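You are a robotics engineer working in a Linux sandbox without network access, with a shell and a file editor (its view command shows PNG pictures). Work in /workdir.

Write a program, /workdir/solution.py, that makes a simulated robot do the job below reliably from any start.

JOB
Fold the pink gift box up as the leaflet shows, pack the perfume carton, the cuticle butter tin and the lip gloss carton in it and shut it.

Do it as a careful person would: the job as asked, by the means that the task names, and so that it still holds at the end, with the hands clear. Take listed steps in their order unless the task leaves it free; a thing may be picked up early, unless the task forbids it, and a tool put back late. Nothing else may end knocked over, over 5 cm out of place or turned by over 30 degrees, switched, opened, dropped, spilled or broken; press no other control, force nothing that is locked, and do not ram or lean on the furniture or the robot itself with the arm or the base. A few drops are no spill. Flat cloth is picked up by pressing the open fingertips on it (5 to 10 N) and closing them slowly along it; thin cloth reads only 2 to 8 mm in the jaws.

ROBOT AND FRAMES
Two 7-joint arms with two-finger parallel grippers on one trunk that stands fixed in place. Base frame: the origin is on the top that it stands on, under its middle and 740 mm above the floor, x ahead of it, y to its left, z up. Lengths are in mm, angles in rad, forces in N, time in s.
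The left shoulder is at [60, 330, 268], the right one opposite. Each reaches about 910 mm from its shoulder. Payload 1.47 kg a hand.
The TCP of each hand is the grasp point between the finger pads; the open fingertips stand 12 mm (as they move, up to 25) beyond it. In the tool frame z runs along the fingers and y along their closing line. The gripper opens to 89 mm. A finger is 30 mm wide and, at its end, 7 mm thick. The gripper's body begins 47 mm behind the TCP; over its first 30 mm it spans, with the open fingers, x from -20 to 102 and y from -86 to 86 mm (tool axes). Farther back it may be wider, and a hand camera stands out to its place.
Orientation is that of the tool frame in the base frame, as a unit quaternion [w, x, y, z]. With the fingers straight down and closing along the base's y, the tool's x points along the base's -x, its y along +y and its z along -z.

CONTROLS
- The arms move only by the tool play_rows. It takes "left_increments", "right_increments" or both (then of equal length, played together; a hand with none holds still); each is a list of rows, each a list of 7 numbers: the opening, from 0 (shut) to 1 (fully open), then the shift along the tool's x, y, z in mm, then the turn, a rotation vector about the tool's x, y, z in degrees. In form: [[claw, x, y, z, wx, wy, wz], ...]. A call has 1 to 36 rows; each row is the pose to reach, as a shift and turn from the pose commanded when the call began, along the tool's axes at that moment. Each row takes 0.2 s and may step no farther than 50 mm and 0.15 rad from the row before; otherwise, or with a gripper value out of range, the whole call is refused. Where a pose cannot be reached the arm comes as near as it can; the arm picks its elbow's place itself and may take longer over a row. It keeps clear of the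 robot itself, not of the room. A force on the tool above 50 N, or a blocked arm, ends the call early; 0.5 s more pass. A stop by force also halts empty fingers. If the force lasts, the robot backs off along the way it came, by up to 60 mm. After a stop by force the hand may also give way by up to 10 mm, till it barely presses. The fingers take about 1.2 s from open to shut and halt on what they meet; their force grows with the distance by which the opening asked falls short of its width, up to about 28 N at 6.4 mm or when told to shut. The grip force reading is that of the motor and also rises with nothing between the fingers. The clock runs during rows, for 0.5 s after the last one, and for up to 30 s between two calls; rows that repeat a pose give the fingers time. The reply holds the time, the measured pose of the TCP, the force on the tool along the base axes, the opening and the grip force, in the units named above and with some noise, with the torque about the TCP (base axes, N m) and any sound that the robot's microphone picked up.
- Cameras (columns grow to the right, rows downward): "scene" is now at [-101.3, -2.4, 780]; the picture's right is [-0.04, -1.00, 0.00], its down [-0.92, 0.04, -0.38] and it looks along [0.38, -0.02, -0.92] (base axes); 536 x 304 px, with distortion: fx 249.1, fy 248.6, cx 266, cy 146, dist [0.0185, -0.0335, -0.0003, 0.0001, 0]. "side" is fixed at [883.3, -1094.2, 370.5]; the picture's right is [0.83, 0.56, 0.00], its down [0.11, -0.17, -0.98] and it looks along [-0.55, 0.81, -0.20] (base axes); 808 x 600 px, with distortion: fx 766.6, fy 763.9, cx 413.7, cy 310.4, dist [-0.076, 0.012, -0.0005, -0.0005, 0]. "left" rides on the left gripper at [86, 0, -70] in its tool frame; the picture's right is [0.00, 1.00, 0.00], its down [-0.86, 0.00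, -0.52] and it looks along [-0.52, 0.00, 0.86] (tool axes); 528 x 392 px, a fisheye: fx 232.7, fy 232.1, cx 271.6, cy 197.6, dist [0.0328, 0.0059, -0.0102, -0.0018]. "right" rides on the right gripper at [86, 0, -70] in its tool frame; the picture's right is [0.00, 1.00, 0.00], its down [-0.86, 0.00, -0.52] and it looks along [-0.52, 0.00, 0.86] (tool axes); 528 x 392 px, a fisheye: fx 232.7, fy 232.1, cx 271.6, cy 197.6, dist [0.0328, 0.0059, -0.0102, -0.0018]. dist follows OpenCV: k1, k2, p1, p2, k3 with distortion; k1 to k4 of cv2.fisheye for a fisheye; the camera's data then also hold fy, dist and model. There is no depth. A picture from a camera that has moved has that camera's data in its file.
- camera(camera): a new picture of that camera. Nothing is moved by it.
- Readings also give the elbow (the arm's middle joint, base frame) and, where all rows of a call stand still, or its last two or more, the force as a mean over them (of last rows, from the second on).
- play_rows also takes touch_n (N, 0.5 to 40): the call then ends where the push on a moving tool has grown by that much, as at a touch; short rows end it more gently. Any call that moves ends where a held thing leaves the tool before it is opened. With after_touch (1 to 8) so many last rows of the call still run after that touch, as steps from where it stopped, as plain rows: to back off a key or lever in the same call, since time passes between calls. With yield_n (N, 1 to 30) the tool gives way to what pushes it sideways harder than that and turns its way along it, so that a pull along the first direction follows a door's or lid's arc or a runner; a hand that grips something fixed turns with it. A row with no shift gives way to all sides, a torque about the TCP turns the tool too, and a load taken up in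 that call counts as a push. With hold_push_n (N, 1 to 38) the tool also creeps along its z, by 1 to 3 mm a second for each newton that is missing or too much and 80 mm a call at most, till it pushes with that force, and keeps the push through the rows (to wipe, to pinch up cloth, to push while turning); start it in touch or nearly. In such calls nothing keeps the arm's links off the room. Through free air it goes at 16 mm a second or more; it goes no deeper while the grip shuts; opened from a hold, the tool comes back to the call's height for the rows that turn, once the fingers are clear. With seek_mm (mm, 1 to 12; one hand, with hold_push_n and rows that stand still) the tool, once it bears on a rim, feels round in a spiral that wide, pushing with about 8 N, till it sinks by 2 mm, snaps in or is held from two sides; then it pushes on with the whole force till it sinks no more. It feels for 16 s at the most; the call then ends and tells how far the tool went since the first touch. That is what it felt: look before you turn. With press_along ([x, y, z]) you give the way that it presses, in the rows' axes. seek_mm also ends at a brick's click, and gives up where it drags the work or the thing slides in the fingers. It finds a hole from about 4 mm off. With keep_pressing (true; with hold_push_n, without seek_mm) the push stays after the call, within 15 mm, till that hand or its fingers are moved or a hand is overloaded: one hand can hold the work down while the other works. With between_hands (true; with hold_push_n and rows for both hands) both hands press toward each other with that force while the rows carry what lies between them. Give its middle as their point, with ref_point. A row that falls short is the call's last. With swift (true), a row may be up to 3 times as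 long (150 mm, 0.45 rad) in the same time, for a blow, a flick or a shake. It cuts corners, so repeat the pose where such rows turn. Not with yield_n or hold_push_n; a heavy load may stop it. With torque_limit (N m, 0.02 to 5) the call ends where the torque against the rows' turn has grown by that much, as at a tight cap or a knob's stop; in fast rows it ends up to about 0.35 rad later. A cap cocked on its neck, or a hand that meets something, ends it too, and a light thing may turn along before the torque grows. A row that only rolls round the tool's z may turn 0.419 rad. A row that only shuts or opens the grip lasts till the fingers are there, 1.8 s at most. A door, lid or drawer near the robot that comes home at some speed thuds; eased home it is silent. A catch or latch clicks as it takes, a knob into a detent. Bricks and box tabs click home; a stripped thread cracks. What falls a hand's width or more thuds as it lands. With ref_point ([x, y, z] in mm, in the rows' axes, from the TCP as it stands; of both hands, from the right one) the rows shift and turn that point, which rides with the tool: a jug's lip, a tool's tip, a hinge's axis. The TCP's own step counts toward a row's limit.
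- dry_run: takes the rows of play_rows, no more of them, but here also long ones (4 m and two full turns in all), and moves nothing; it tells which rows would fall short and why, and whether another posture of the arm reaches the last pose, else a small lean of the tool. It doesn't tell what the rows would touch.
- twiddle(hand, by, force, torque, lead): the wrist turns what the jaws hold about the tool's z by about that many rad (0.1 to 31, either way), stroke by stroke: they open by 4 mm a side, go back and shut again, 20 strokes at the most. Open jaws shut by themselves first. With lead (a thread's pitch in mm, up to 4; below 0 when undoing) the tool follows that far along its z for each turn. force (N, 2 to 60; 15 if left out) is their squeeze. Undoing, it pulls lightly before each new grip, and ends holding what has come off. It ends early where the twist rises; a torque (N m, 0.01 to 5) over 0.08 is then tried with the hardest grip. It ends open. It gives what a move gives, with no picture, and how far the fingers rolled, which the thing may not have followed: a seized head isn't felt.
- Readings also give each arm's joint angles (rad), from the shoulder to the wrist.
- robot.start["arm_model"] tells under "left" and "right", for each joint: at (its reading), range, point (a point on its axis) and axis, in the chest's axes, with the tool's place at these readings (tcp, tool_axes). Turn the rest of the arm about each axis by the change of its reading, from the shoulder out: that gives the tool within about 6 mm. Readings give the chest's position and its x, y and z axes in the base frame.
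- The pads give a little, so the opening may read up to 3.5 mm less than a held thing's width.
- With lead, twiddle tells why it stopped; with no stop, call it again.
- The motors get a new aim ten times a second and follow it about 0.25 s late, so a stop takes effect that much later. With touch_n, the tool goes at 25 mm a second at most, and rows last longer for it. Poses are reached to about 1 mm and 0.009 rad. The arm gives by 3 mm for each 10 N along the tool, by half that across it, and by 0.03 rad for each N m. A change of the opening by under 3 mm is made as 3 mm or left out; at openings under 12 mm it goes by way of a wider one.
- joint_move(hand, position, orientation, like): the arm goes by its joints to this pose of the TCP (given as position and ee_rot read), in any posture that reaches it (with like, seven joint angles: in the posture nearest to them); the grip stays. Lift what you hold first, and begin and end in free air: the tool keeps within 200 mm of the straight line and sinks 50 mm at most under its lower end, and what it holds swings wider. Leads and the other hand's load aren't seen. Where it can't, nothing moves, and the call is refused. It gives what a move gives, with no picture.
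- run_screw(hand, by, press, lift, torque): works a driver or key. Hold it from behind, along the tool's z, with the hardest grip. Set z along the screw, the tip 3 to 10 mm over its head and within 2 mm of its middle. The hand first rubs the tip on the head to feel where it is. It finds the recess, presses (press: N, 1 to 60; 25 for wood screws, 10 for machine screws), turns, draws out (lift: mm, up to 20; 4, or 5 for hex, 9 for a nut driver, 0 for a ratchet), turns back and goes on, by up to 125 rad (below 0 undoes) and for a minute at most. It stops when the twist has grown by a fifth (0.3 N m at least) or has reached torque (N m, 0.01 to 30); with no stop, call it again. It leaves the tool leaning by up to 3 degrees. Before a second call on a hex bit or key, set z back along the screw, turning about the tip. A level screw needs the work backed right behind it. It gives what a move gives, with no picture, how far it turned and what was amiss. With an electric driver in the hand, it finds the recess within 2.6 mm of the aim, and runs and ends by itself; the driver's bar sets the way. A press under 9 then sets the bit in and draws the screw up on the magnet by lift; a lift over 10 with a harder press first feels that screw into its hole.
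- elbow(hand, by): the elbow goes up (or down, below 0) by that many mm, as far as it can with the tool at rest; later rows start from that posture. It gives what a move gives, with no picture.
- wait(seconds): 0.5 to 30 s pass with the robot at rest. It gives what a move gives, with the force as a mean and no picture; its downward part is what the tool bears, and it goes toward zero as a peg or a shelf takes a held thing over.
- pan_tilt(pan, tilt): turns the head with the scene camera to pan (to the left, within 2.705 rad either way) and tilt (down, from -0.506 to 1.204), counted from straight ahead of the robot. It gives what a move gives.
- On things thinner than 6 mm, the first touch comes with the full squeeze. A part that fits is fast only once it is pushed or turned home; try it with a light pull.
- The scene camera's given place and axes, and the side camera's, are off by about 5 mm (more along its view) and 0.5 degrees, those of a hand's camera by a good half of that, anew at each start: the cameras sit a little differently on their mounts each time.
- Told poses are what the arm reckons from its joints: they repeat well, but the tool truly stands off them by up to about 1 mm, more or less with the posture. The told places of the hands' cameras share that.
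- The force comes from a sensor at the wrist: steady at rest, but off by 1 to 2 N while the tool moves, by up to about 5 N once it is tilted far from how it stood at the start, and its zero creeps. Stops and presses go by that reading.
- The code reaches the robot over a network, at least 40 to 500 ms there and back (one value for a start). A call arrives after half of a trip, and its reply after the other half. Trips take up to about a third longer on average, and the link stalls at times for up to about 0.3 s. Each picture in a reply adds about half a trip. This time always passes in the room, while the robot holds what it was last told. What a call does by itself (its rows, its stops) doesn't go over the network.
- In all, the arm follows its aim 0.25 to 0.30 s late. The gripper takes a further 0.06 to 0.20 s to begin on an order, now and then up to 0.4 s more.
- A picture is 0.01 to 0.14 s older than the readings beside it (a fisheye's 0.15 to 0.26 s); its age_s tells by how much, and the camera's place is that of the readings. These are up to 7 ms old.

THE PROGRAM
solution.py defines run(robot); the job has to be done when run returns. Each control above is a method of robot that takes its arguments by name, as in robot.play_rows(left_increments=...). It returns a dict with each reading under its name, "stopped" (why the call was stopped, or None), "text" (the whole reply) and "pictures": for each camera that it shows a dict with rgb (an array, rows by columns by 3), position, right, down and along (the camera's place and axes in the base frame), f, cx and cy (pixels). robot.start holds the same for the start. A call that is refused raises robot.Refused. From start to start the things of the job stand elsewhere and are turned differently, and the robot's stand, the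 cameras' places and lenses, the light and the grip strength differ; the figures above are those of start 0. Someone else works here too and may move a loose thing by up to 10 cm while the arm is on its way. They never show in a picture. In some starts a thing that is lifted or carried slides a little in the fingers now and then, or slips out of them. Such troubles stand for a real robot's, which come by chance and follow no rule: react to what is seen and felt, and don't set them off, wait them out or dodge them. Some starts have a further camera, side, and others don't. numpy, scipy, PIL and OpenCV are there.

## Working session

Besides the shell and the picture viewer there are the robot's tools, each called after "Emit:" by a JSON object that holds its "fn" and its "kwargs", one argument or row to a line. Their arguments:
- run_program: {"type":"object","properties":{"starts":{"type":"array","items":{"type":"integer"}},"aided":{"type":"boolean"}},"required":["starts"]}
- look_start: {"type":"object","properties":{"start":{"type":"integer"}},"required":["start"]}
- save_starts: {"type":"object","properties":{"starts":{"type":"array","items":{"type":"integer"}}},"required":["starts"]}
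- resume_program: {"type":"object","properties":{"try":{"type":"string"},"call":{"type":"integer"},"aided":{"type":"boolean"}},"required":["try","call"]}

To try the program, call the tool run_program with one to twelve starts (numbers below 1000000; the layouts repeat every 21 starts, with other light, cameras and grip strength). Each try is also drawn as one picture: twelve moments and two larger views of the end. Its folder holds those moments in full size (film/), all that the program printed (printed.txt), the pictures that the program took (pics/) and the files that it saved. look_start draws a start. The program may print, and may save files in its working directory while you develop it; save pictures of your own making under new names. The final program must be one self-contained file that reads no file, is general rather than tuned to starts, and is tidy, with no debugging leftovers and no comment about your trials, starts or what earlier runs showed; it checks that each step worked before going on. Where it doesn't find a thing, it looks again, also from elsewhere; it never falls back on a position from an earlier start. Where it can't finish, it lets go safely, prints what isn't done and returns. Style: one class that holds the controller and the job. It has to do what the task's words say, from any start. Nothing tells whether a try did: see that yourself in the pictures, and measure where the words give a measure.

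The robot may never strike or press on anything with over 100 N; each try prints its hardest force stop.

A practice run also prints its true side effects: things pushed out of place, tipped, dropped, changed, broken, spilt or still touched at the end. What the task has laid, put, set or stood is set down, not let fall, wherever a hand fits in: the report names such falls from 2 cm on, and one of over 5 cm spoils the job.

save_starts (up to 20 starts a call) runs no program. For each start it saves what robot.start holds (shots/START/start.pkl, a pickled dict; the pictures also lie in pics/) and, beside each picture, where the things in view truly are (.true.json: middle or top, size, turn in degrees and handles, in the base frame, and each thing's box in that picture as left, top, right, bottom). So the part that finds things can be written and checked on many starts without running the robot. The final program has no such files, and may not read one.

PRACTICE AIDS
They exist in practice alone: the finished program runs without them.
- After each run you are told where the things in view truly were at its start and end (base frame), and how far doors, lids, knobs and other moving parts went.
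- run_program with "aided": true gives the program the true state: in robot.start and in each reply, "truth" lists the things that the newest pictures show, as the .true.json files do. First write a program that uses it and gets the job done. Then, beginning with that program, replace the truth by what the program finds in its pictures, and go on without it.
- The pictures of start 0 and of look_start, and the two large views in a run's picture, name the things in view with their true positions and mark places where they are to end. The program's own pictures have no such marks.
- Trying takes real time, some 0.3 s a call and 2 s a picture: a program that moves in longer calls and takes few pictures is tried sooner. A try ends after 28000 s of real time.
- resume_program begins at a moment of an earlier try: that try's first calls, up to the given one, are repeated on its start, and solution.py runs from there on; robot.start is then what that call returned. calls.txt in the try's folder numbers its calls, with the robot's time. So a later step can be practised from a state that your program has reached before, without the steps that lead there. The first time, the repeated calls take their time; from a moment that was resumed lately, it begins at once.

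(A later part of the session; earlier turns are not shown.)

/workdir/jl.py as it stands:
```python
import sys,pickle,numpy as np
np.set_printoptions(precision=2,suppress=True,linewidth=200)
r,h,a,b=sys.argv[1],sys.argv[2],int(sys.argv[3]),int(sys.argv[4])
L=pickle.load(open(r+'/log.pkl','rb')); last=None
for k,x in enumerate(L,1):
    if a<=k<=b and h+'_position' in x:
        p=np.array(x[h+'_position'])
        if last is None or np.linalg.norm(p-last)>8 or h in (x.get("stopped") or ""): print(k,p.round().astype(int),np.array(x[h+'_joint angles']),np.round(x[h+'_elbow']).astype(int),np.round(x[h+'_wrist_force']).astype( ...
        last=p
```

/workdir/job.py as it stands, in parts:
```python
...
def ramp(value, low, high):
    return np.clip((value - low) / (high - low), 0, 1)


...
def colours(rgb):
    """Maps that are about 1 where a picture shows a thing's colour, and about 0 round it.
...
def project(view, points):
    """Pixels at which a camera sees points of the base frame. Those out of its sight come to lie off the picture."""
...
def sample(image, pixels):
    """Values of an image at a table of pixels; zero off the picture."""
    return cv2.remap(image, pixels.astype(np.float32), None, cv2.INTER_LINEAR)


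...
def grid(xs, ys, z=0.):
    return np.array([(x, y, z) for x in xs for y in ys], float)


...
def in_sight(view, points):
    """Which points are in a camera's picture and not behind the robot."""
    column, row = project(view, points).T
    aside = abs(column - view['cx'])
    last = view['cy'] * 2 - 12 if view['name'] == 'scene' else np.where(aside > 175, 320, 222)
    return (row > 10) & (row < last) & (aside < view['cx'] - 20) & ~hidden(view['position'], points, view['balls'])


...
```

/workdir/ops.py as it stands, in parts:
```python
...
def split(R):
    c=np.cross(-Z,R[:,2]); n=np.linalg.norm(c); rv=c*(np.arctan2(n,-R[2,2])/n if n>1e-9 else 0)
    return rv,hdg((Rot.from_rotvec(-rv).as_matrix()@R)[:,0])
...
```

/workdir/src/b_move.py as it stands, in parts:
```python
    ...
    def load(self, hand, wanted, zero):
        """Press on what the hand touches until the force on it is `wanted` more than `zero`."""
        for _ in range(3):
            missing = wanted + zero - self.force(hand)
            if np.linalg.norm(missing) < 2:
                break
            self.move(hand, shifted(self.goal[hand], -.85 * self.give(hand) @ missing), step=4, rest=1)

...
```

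```bash
cd /workdir
for s in 0 9; do grep -v ' view\|confirm\|held thing\|hardest\|leant' runs/063_start$s/full.txt | cut -c1-170 | grep -A7 'STEP fold the back' ; done; grep -n 'back' runs/039_start9/printed.txt runs/041_start9/printed.txt | head -24 | cut -c1-150; sed -n 196,216p runs/063_start2/calls.txt | tr '\n' ';'; python jl.py runs/063_start2 left 190 216 | cut -c1-150;  python jl.py runs/063_start2 right 196 216 | cut -c1-150
```

```text
#164 [594/57] STEP fold the back wall up
#164 [594/57] 2.5 right [ 197.9 -111.9  195.2] (-1, 55, 155)
#175 [633/62] look 1 0.94 [ 197. -105. -157.] err u-1.3 v+0.1 y+0.3 
#175 [633/62] 0.0 right [ 198.2 -104.6  203.3] (-1, 0, 155)
#183 [669/63] up | tuck=39 fe-=-1 lid=16 back=92 front=83 | l[ 3. -1. 22.] r[-1.  0.  1.] [ 197. -105. -157.]
#186 [697/63] over | be-=-2 back=138 tuck=26 | l[ 3. -1. 22.] r[-1.  0.  5.] [ 197. -105. -157.]
#193 [740/67]   ! stopped in row 18 (left hand): the arm was blocked (forearm on something outside); the commanded pose is now the measured one
#198 [759/71] square right [ 0.7 -0.8  0.2  2.4  0.6  1.4  1.3] [0.545, -0.56, 0.492, 2.426, 0.272, 1.223, 1.583] | lid=5 back=81 fe+=-1 | l[ 1.  0. -0.] r[-0. -0. -0.] [
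#154 [545/57] STEP fold the back wall up
#154 [545/57] 14.8 right [ 237.9 -125.3    0.9] (-1, 0, 155)
#169 [599/66] look 1 0.91 [ 181. -141.  -30.] err u-1.2 v-0.5 y-0.1 
#169 [599/66] 0.3 left [ 179.6 -140.8  -30.1] (1, 0, 155)
#180 [638/67] up | o+=-22 t+=-3 tuck=26 lid=10 fe+=-2 back=77 front=78 | l[-0.  0.  1.] r[ 7.  3. 17.] [ 180. -203.  -13.]
#183 [664/67] over | back=98 lid=3 w+=-6 front=76 | l[-3.  4.  5.] r[ 8.  2. 18.] [ 179. -203.  -13.]
#201 [772/93] look 5 0.80 [ 166. -194.  -14.] err u-0.6 v+1.8 y-0.2 back=49+2 lid=4-2 tuck=26-1 be+=0-2 o+=-5+5 w+=-0+4 be-=0-1 w-=0+4
#201 [772/93] STEP fold the back wall up
#201 [772/93] 7.2 left [ 165.8 -192.1  -14.2] (1, 0, 155)
#215 [867/105] look 1 0.74 [ 181. -140.  -30.] err u-1.1 v+0.7 y-0.5 o+=-5+5 w+=-0+4 w-=0+4
#215 [867/105] 0.2 left [ 180.4 -138.8  -30.5] (1, 0, 155)
#227 [893/106] over | t+=-8 back=136 lid=5 front=82 w+=-0 be-=-2 | l[-1. -0.  4.] r[ 4.  7. 17.] [ 180. -163.  -24.]
#240 [941/121] look 4 0.75 [ 167. -164.  -24.] err u-2.5 v+0.8 y+0.5 back=78+0 lid=4-1 tuck=25-5 be+=-1-1 o+=-7+7 w+=1+4 be-=-1+1 w-=0+4
#240 [941/121] STEP turn a front ear in
#240 [941/121] 4.1 right [ 165.  -162.3  -23.5] None
runs/039_start9/printed.txt:4:#75 up | tuck=32 fe+=-7 lid=11 back=98 front=84 | l[-1.  0.  1.] r[-3.  0. 22.] [160. -77. -30.] 0
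runs/039_start9/printed.txt:5:#77 again | tuck=24 fe+=-7 back=51 front=84 | l[-0.  0.  0.] r[-3.  0. 22.] [160. -77. -30.] 0
runs/039_start9/printed.txt:6:#78 back 0 | tuck=24 fe+=-7 back=56 front=84 | l[ 0.  0. -0.] r[-3.  0. 22.] [160. -77. -30.] 0
runs/039_start9/printed.txt:7:#79 back 4 | tuck=24 fe+=-7 back=80 front=84 | l[-0.  0. -0.] r[-3.  0. 22.] [160. -77. -30.] 0
runs/039_start9/printed.txt:8:#80 back 8 | lid=5 tuck=24 fe+=-7 back=102 front=84 | l[0. 1. 0.] r[-3. -0. 22.] [160. -77. -30.] 0
runs/039_start9/printed.txt:9:#81 back 12 | lid=5 fe+=-7 tuck=24 back=127 front=84 | l[-0.  1.  0.] r[-2.  0. 22.] [160. -77. -30.] 0
runs/039_start9/printed.txt:10:#82 back 16 | lid=10 fe+=-7 front=84 back=136 tuck=24 | l[1. 2. 1.] r[-2.  0. 22.] [160. -78. -30.] 0
runs/039_start9/printed.txt:11:#87 look [159. -78. -30.] front=84 back=79 tuck=24 fe+=-7 fe-=-7
runs/039_start9/printed.txt:14:#98 look [ 209. -102.  -30.] front=85 back=76 tuck=24 fe+=-7 fe-=-7
runs/039_start9/printed.txt:16:#105 ear 0 | fe+=12 front=92 back=76 fe-=-7 | l[ 4.  1. 25.] r[-0. -1. -0.] [ 209. -102.  -30.] 0
runs/039_start9/printed.txt:17:#106 ear 4 | fe+=76 front=93 back=76 fe-=-7 | l[ 4.  1. 24.] r[ 2. -1. -0.] [ 209. -102.  -30.] 0
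runs/039_start9/printed.txt:18:#107 ear 8 | fe+=132 front=85 back=76 fe-=-7 | l[ 4.  1. 25.] r[1. 1. 0.] [ 209. -102.  -30.] 0
runs/039_start9/printed.txt:19:#108 ear 12 | fe+=143 front=81 back=76 fe-=-7 | l[ 3.  1. 25.] r[ 1.  0. -0.] [ 209. -102.  -30.] 0
runs/039_start9/printed.txt:20:#114 look [ 208. -100.  -30.] front=80 back=76 tuck=24 fe+=84 fe-=-7
runs/039_start9/printed.txt:23:#121 ear 0 | be+=13 front=80 back=86 fe-=-7 fe+=84 | l[ 4. -1. 22.] r[ 0.  1. -1.] [ 208. -100.  -30.] 0
runs/039_start9/printed.txt:24:#122 ear 4 | be+=78 front=80 back=87 fe+=84 fe-=-7 | l[ 4. -1. 23.] r[ 1.  2. -1.] [ 208. -100.  -30.] 0
runs/039_start9/printed.txt:25:#123 ear 8 | be+=121 front=80 fe+=84 back=72 w+=59 fe-=-7 | l[-1.  2. 26.] r[2. 0. 2.] [206. -98. -29.] 0
runs/039_start9/printed.txt:26:#124 ear 12 | be+=134 front=80 fe+=84 back=68 w+=72 fe-=-7 | l[-1.  2. 26.] r[3. 0. 2.] [206. -98. -29.] 0
runs/039_start9/printed.txt:27:#130 look [206. -97. -29.] front=80 back=74 tuck=24 fe+=84 be+=79 w+=41 fe-=-7
runs/041_start9/printed.txt:4:#75 up | tuck=32 fe+=-7 lid=11 back=99 front=84 | l[-0.  1.  1.] r[-3.  0. 22.] [161. -76. -30.] 0
runs/041_start9/printed.txt:5:#77 again | tuck=24 fe+=-7 back=51 front=84 | l[-0. -0. -0.] r[-3. -0. 22.] [161. -76. -30.] 0
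runs/041_start9/printed.txt:6:#78 back 0 | tuck=24 fe+=-7 back=59 front=84 | l[-0.  0. -1.] r[-3.  0. 22.] [161. -76. -30.] 0
runs/041_start9/printed.txt:7:#79 back 4 | tuck=24 lid=3 fe+=-7 back=82 front=84 | l[-1.  1. -0.] r[-3.  0. 22.] [161. -76. -30.] 0
runs/041_start9/printed.txt:8:#80 back 8 | lid=5 tuck=24 fe+=-7 back=106 front=84 | l[ 0.  1. -0.] r[-3.  0. 22.] [161. -76. -30.] 0
196 587.1 s play_rows;197 590.2 s play_rows;198 595.2 s play_rows;199 601.0 s wait;200 604.4 s play_rows;201 609.5 s play_rows;202 618.4 s wait;203 622.8 s play_rows;204 624.4 s play_rows;205 631.8 s play_rows;206 633.0 s play_rows;207 633.3 s camera;208 641.8 s play_rows;209 643.0 s play_rows;210 651.1 s play_rows;211 652.2 s play_rows;212 652.5 s camera;213 659.7 s play_rows;214 660.9 s play_rows;215 667.6 s play_rows;216 667.8 s camera;190 [465 222 360] [ 0.16 -0.2   0.09  1.87  0.02  1.46 -0.02] [ 53 327 566] [0 0 0] 
193 [326 194  90] [ 0.16 -0.07  0.14  2.54  0.32  1.03  0.48] [ 91 318 564] [1 1 0] 
195 [327 193  28] [0.16 0.12 0.14 2.56 0.36 0.84 0.41] [144 309 553] [1 1 0] 
196 [327 193  20] [0.16 0.14 0.14 2.56 0.36 0.81 0.4 ] [150 308 551] [1 1 0] 7 (left hand): the force on the tool changed by as much as w
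204 [322 196  86] [ 0.15 -0.07  0.14  2.57  0.34  1.02  0.45] [ 88 318 564] [1 2 0] 
205 [406 145 178] [0.07 0.02 0.25 2.16 0.32 1.27 1.95] [115 313 560] [1 1 0] 
208 [480 330 360] [-0.01 -0.19  0.01  1.87  0.01  1.47 -0.01] [ 56 329 566] [0 0 0] 
196 [ 297 -150   81] [ 0.64 -0.29 -0.22  2.84  0.63  0.67  1.08] [  39 -359  564] [ 1 -1  1] 7 (left hand): the force on the tool changed by as much a
198 [176 139 215] [ 0.69  0.07  0.65  2.01 -0.05  1.08  2.54] [  88 -265  557] [ 0 -1  1] 
200 [268 -83 168] [ 0.61 -0.49  0.16  2.7   0.33  0.89  1.72] [ -21 -377  551] [0 0 0] 
201 [176 138  84] [ 0.83  0.28  0.5   2.18 -0.2   0.72  2.65] [ 125 -221  537] [-1 -1  7] 
203 [233   2 242] [ 0.72 -0.47  0.22  2.48  0.41  1.    1.9 ] [ -13 -378  553] [0 0 1] 
210 [319 185 208] [ 1.41  0.57 -0.44  1.34  0.23  1.46 -1.31] [ 113 -137  489] [0 0 1] 
215 [315 180 361] [ 1.47  0.4  -0.52  1.18  0.19  1.61 -1.27] [ 102 -177  520] [0 0 0] 
```

```bash
cd /workdir && python - <<'E'
import pickle,numpy as np,cv2
d=pickle.load(open('runs/063_start2/look0216.pkl','rb'))
cv2.imwrite('v/a.png',np.hstack([v['rgb'][:,:,::-1] for v in d['views']]))
L=pickle.load(open('runs/063_start2/log.pkl','rb'))
for n in range(203,216): 
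    t=L[n-1]['text']; print(n,[l[:200] for l in t.split('\n') if not l.startswith(('t:','left_','right_','chest','head ','left joints','right joints','stops so far')) and l.strip()])
E
grep '#2[01][0-9] ' runs/063_start2/full.txt | cut -c1-200
```

```text
203 []
204 []
205 []
206 []
207 ['taken']
208 []
209 []
210 []
211 []
212 ['taken']
213 []
214 []
215 []
#201 [860/84] over | lid=14 be-=-3 back=138 tuck=25 | l[ 0. -1. 22.] r[1. 0. 7.] [ 176.  131. -157.]
#207 [885/86]  view left 0.81 171 err u-1.6 v+0.6 y-0.2 be+=-1+4 w-=0+3
#212 [900/90]  view right 0.68 303 err u-0.9 v-2.3 y-0.6 front=82+3 be+=-1+3
#216 [920/97]  view right 0.49 427 err u+17.2 v-58.9 y+25.5 front=82+3 back=69+10 lid=0+3 be+=-1+3 t-=4-4 i-=3-3
#216 [920/97] look 3 0.49 [192.  76. 178.] err u+17.2 v-58.9 y+25.5 front=82+3 back=69+10 lid=0+3 tuck=25-0 be+=-1+3 w+=0-1 be-=-1-2 t-=4-4 i-=3-3 w-=0+2
#216 [920/97] STEP turn a front ear in
#216 [920/98] 35.6 left [176.9 135.4 203.5] None
```

View /workdir/v/a.png

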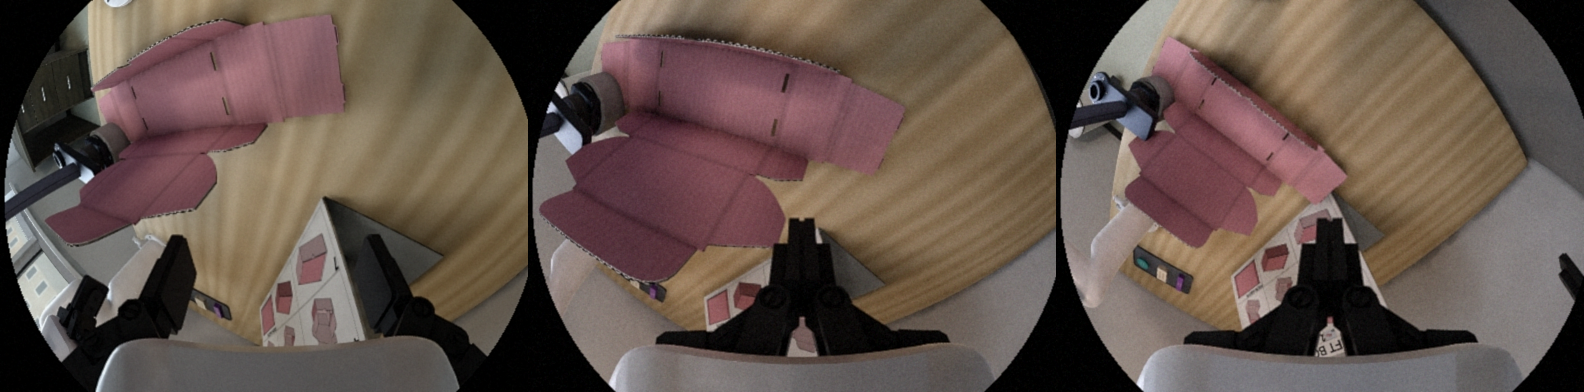

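```bash
cd /workdir && cat > tab.py <<'E'
from job import *
import pickle,sys
def scores(views):
    line=np.arange(-1100,1101,10.); plane=grid(line,line); total,count=np.zeros((2,len(plane))); rgb=np.zeros((len(line),len(line),3)); 
    for view in views:
        seen,pixels=in_sight(view,plane),project(view,plane).reshape(len(line),-1,2)
        top=np.maximum(view['maps']['wood'],ramp(view['maps']['pink'],.4,.7)); total+=seen*(sample(top,pixels).ravel()-.5); count+=seen
        rgb+=sample(view['rgb'],pixels)*seen.reshape(len(line),-1,1)
    c=np.maximum(count,1).reshape(len(line),-1); return (rgb/c[...,None]).astype(np.uint8),(total.reshape(len(line),-1)/c)
def load(run):
    V=pickle.load(open(run+'/surveyviews.pkl','rb'))
    for v in V: v['maps']=colours(v['rgb'])
    return V
if __name__=='__main__':
    out=[]
    for run in sys.argv[1:]:
        V=load(run); rgb,s=scores([v for v in V if v['name']=='scene'])
        out.append(cv2.resize(np.vstack([rgb[::-1,::-1,::-1],np.dstack([((s[::-1,::-1]+.5)*255).astype(np.uint8)]*3)]),None,fx=2,fy=2))
    cv2.imwrite('v/a.png',np.hstack(out))
E
python tab.py runs/063_start9 runs/063_start0 runs/063_start2
```

```text
(no output)
```

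View /workdir/v/a.png

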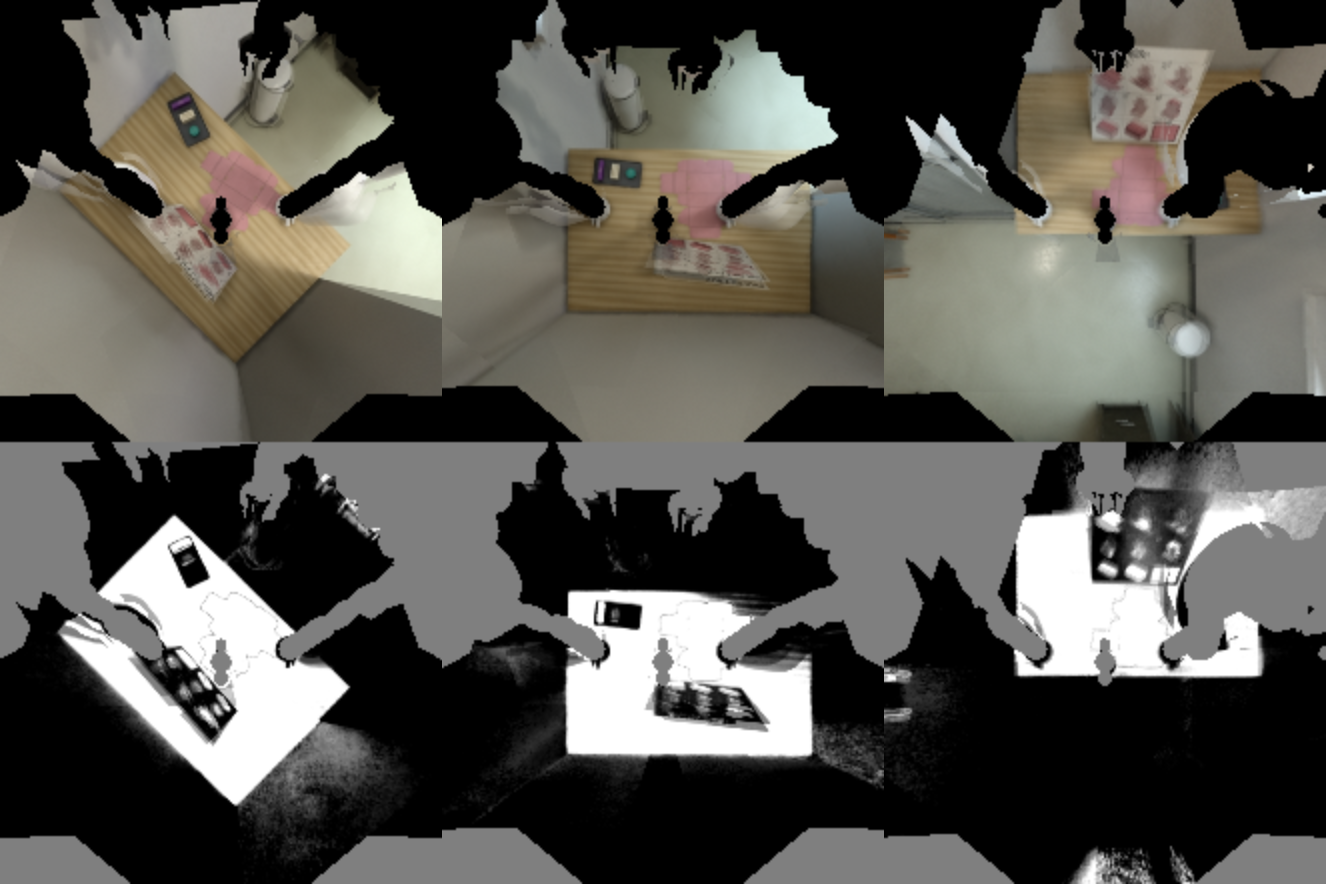

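```bash
cd /workdir; wc -l src/*.py aid.py
```

```text
  206 src/a_base.py
  190 src/a_bb_vision.py
   19 src/a_c_class.py
  144 src/b_move.py
  265 src/c_plan.py
  262 src/d_see.py
  496 src/e_job.py
   67 aid.py
 1649 total
```

```bash
cd /workdir; cat src/a_base.py src/a_c_class.py
```

```text
"""Folds the pink gift box, packs the three presents and shuts the lid.

Box frame: u runs along the floor's long side, v from the front wall to the lid, z up. Lengths are in mm and
angles in degrees. Every step is a set of hand poses in that frame; a planner picks the hands and the place on
the table where the step can be done, and the box is looked at before and after it.
"""
import contextlib
import functools
import itertools
import re
from collections import namedtuple

import cv2
import numpy as np
from scipy.linalg import block_diag
from scipy.ndimage import map_coordinates
from scipy.spatial.transform import Rotation

Pose = namedtuple('Pose', 'p R o')  # TCP position, tool axes, opening
Solid = namedtuple('Solid', 'thickness points outs plates')
Fit = namedtuple('Fit', 'state mounts covariance share count')  # share: how much of the outline in sight was found

X, Y, Z = np.eye(3)
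HANDS = ('left', 'right')
CAMERAS = (*HANDS, 'scene')
OTHER = {'left': 'right', 'right': 'left'}
SHOULDER = {'left': np.array([60., 330, 268]), 'right': np.array([60., -330, 268])}
UPPER_ARM, FOREARM, WRIST_BACK, WRIST_ASIDE = 297.7, 351.2, 247., 76.
OPEN = 88.7
CARD = 3.
LEAFLET = (420., 152., 265.)  # width, depth and height of the leaning board
TRAY = (240., 130.)
EDGE_NOISE, MODEL_NOISE = 1.3, 1.2  # how far a seen edge may be off, in pixels, and a reckoned one, in mm

# The presents: length, width, height, and the way into the box. Each station of that way has the present's u and v,
# its height over the floor, its tilt toward the box's middle and its twist.
Present = namedtuple('Present', 'length width height way')
PRESENTS = {
    'perfume carton': Present(70, 36, 18, ((-24, 2, 80, 8, 0), (-26, 4, 14, 12, 0), (-30, 6, 3, 14, 0), (-52, 10, 2, 15, 0))),
    'cuticle butter tin': Present(47, 47, 17, ((17, 6, 80, 3, 0), (18, 14, 14, 3, 0), (18, 16, 3, 3, 0), (3, 24, 2, 0, 0))),
    'lip gloss carton': Present(95, 20, 17, ((20, -2, 80, 4, 35), (20, -2, 27, 4, 35), (38, 0, 27, 10, 0), (54, 0, 24, 14, 0),
                                             (54, 1, 3, 14, 0), (55, 5.5, 2, 14, 0))),
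}

# Spots where open fingertips press on the flat blank to drag it, and to twist it (on small panels, which turn
# easily), and the share of the fingertips' way and turn that the blank follows.
DRAG_SPOTS = np.array([(0, 0, 0), (0, 85, 0), (0, 160, 0)], float)
TWIST_SPOTS = np.array([(u, v, 0) for u in (114, -114) for v in (130, 42, -42)], float)
DRAG_SHARE, TWIST_SHARE = .65, .34

# Places (x, y, yaw) of the box that the planner tries, and the cost from which it takes them all to be equally bad.
STEPS, LATTICE, CEILING = np.array([20., 20, 15]), (36, 51), 12.
PLACES = np.indices((*LATTICE, 24)).reshape(3, -1).T * STEPS + [-60, -500, 0]

# Balls (x, y, z, radius) round the camera post, and round the room that an arm takes up over its own foot.
POST = np.array([(0, 0, 25, 52), (60, 0, 100, 32), (0, 0, 100, 40), (-85, 0, 100, 40)]
                + [(15 - .23 * z, 0, z, 30) for z in range(160, 800, 55)], float)
COLUMN = {hand: np.array([(*SHOULDER[hand][:2], z, 62 if z < 200 else 100) for z in range(30, 600, 70)])
          for hand in HANDS}


def _panels():
    """Panels of the blank, parents first: name -> (parent, point on the crease, way out from it, outline)."""
    def span(u, v0, v1):
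        return [(-u, v0), (u, v0), (u, v1), (-u, v1)]
    panels = {
        'floor': (None, (0, 0), (0, 0), span(93.3, -54, 54)),
        'front': ('floor', (0, -54), (0, -1), span(90, -117, -54)),
        'back': ('floor', (0, 54), (0, 1), span(90, 54, 117)),
        'lid': ('back', (0, 117), (0, 1), span(82, 117, 221.4)),
        'tuck': ('lid', (0, 221.4), (0, 1), span(82, 221.4, 278)),
    }
    ear = [(90, 57), (139, 57), (139, 98), (120, 113), (90, 113)]
    sides = {
        'front ear': ('front', 90, [(u, -v) for u, v in ear]),
        'back ear': ('back', 90, ear),
        'outer': ('floor', 93.3, [(93.3, -54), (156.3, -54), (156.3, 54), (93.3, 54)]),
        'top': ('outer', 156.3, [(156.3, -51), (163.3, -51), (163.3, 51), (156.3, 51)]),
        'inner': ('top', 163.3, [(163.3, -51), (225, -48), (225, 48), (163.3, 51)]),
        'wing': ('lid', 82, [(82, 120), (103, 128), (124, 148), (139, 175), (139, 198), (82, 217)]),
    }
    for side in (1, -1):
        for name, (parent, crease, outline) in sides.items():
            parent = (parent, side) if parent in sides else parent
            panels[name, side] = (parent, (side * crease, 0), (side, 0), [(side * u, v) for u, v in outline])
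    return panels


PANELS = _panels()
CREASES = list(PANELS)[1:]


class Failed(Exception):
    """The job cannot go on."""


class Blocked(Exception):
    """A move did not get where it was meant to."""


def unit(v):
    v = np.asarray(v, float)
    return v / np.maximum(np.linalg.norm(v, axis=-1, keepdims=True), 1e-9)


def dot(a, b):
    return np.sum(a * b, axis=-1)


def wrap(angle):
    return (angle + 180) % 360 - 180


def heading(v):
    return np.degrees(np.arctan2(v[..., 1], v[..., 0]))


def cos(angle):
    return np.cos(np.radians(angle))


def sin(angle):
    return np.sin(np.radians(angle))


def turn(axis, angle):
    """Matrix that turns about an axis, for one angle or for many."""
    skew, angle = np.cross(np.eye(3), unit(axis)), np.asarray(angle)[..., None, None]
    return np.eye(3) + sin(angle) * skew + (1 - cos(angle)) * skew @ skew


def shortfall(value, wanted, scale):
    """Cost that grows as a clearance falls below what is wanted."""
    return (np.maximum(wanted - value, 0) / scale) ** 2


def risk(gap, wanted):
    """Cost of a gap: slight where it is ample, and steep below what is wanted."""
    return shortfall(gap, wanted, wanted / 2) + shortfall(gap, 3 * wanted, 3 * wanted)


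def aim(camera, lean=(0, 0)):
    """Axes of a tool that points down with its camera toward `camera`, its rear end leaning toward u and v."""
    z = -unit([np.tan(np.radians(lean[0])), np.tan(np.radians(lean[1])), 1])
    x = np.array([camera[0], camera[1], 0.])
    x = unit(x - z * (x @ z))
    return np.column_stack([x, np.cross(z, x), z])


def reach(opening):
    """How far the fingertips stand beyond the TCP."""
    return np.sqrt(55 ** 2 - (opening / 2 - 8.9) ** 2) - 29.7


def tip_at(point, R, opening=0., x=0., y=0.):
    """Pose that brings the spot (x, y) of the fingertips' plane to `point`."""
    return Pose(np.asarray(point, float) - R @ [x, y, reach(opening)], R, opening)


def shifted(pose, by):
    return pose._replace(p=pose.p + by)


def placed(pose, place):
    """A pose of the box frame in the base frame, for one place (x, y, yaw) of the box or for many."""
    place = np.asarray(place, float)
    B = turn(Z, place[..., 2])
    return Pose(B @ pose.p + place * [1, 1, 0], B @ pose.R, pose.o)


def spread(points, place):
    """Points of the box frame in the base frame, for one place of the box or for many."""
    place = np.asarray(place, float)
    return points @ np.swapaxes(turn(Z, place[..., 2]), -1, -2) + (place * [1, 1, 0])[..., None, :]


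def slid(places, spot, shift, twist):
    """Places of the box after it has been shifted, and twisted about one of its spots."""
    twisted = places + Z * twist
    return twisted + shift + (spread(spot[None], places) - spread(spot[None], twisted))[..., 0, :]


def panel_frames(folds):
    """Turn and shift that take each panel from the flat blank to its place at these crease angles."""
    frames = {None: (np.eye(3), np.zeros(3))}
    for name, (parent, crease, out, _) in PANELS.items():
        R, t = frames[parent]
        angle = folds.get(name, 0)
        if angle:
            hinge, fold = np.array([*crease, CARD / 2]), turn(np.cross([*out, 0], Z), angle)
            R, t = R @ fold, t + R @ (hinge - fold @ hinge)
        frames[name] = (R, t)
    return frames


def box_points(folds):
    """Corners, edge middles and middles of all panels."""
    points = []
    for name, (R, t) in panel_frames(folds).items():
        if name:
            corners = np.array([(u, v, CARD / 2) for u, v in PANELS[name][3]])
            points.append(np.vstack([corners, (corners + np.roll(corners, 1, 0)) / 2, corners.mean(0)]) @ R.T + t)
    points = np.vstack(points)
    return points[np.unique(np.round(points / 18), axis=0, return_index=True)[1]]


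class Packer:
    def __init__(self, robot):
        self.robot = robot
        self.reading = robot.start
        self.goal = {hand: self.measured(hand) for hand in HANDS}
        self.busy = set()  # hands that hold something
        self.folds = dict.fromkeys(PANELS, 0.)
        self.place = self.table = self.leaflet = self.tray = None
        self.presents = {}  # name -> x, y, height of the top, yaw
        self.packing_sides = (1, -1)
        self.locked, self.clicks = set(), 0  # sides whose tabs are home, and clicks heard
        self.doubts = {}  # crease -> by how much its angle may be off until the next look
        self.mounts = np.zeros(6 * len(CAMERAS))  # shift and turn of each camera on its mount
        self.mount_doubt = np.diag(np.repeat([3, .4, 3, .4, 6, .6], 3) ** 2)
        self.lenses = {}  # each hand's camera in the frame of its tool
        for hand in HANDS:
            view, tool = self.view(hand, robot.start['pictures'][hand]), self.goal[hand]
            self.lenses[hand] = {**view, 'position': (view['told'] - tool.p) @ tool.R, 'axes': tool.R.T @ view['axes']}
```

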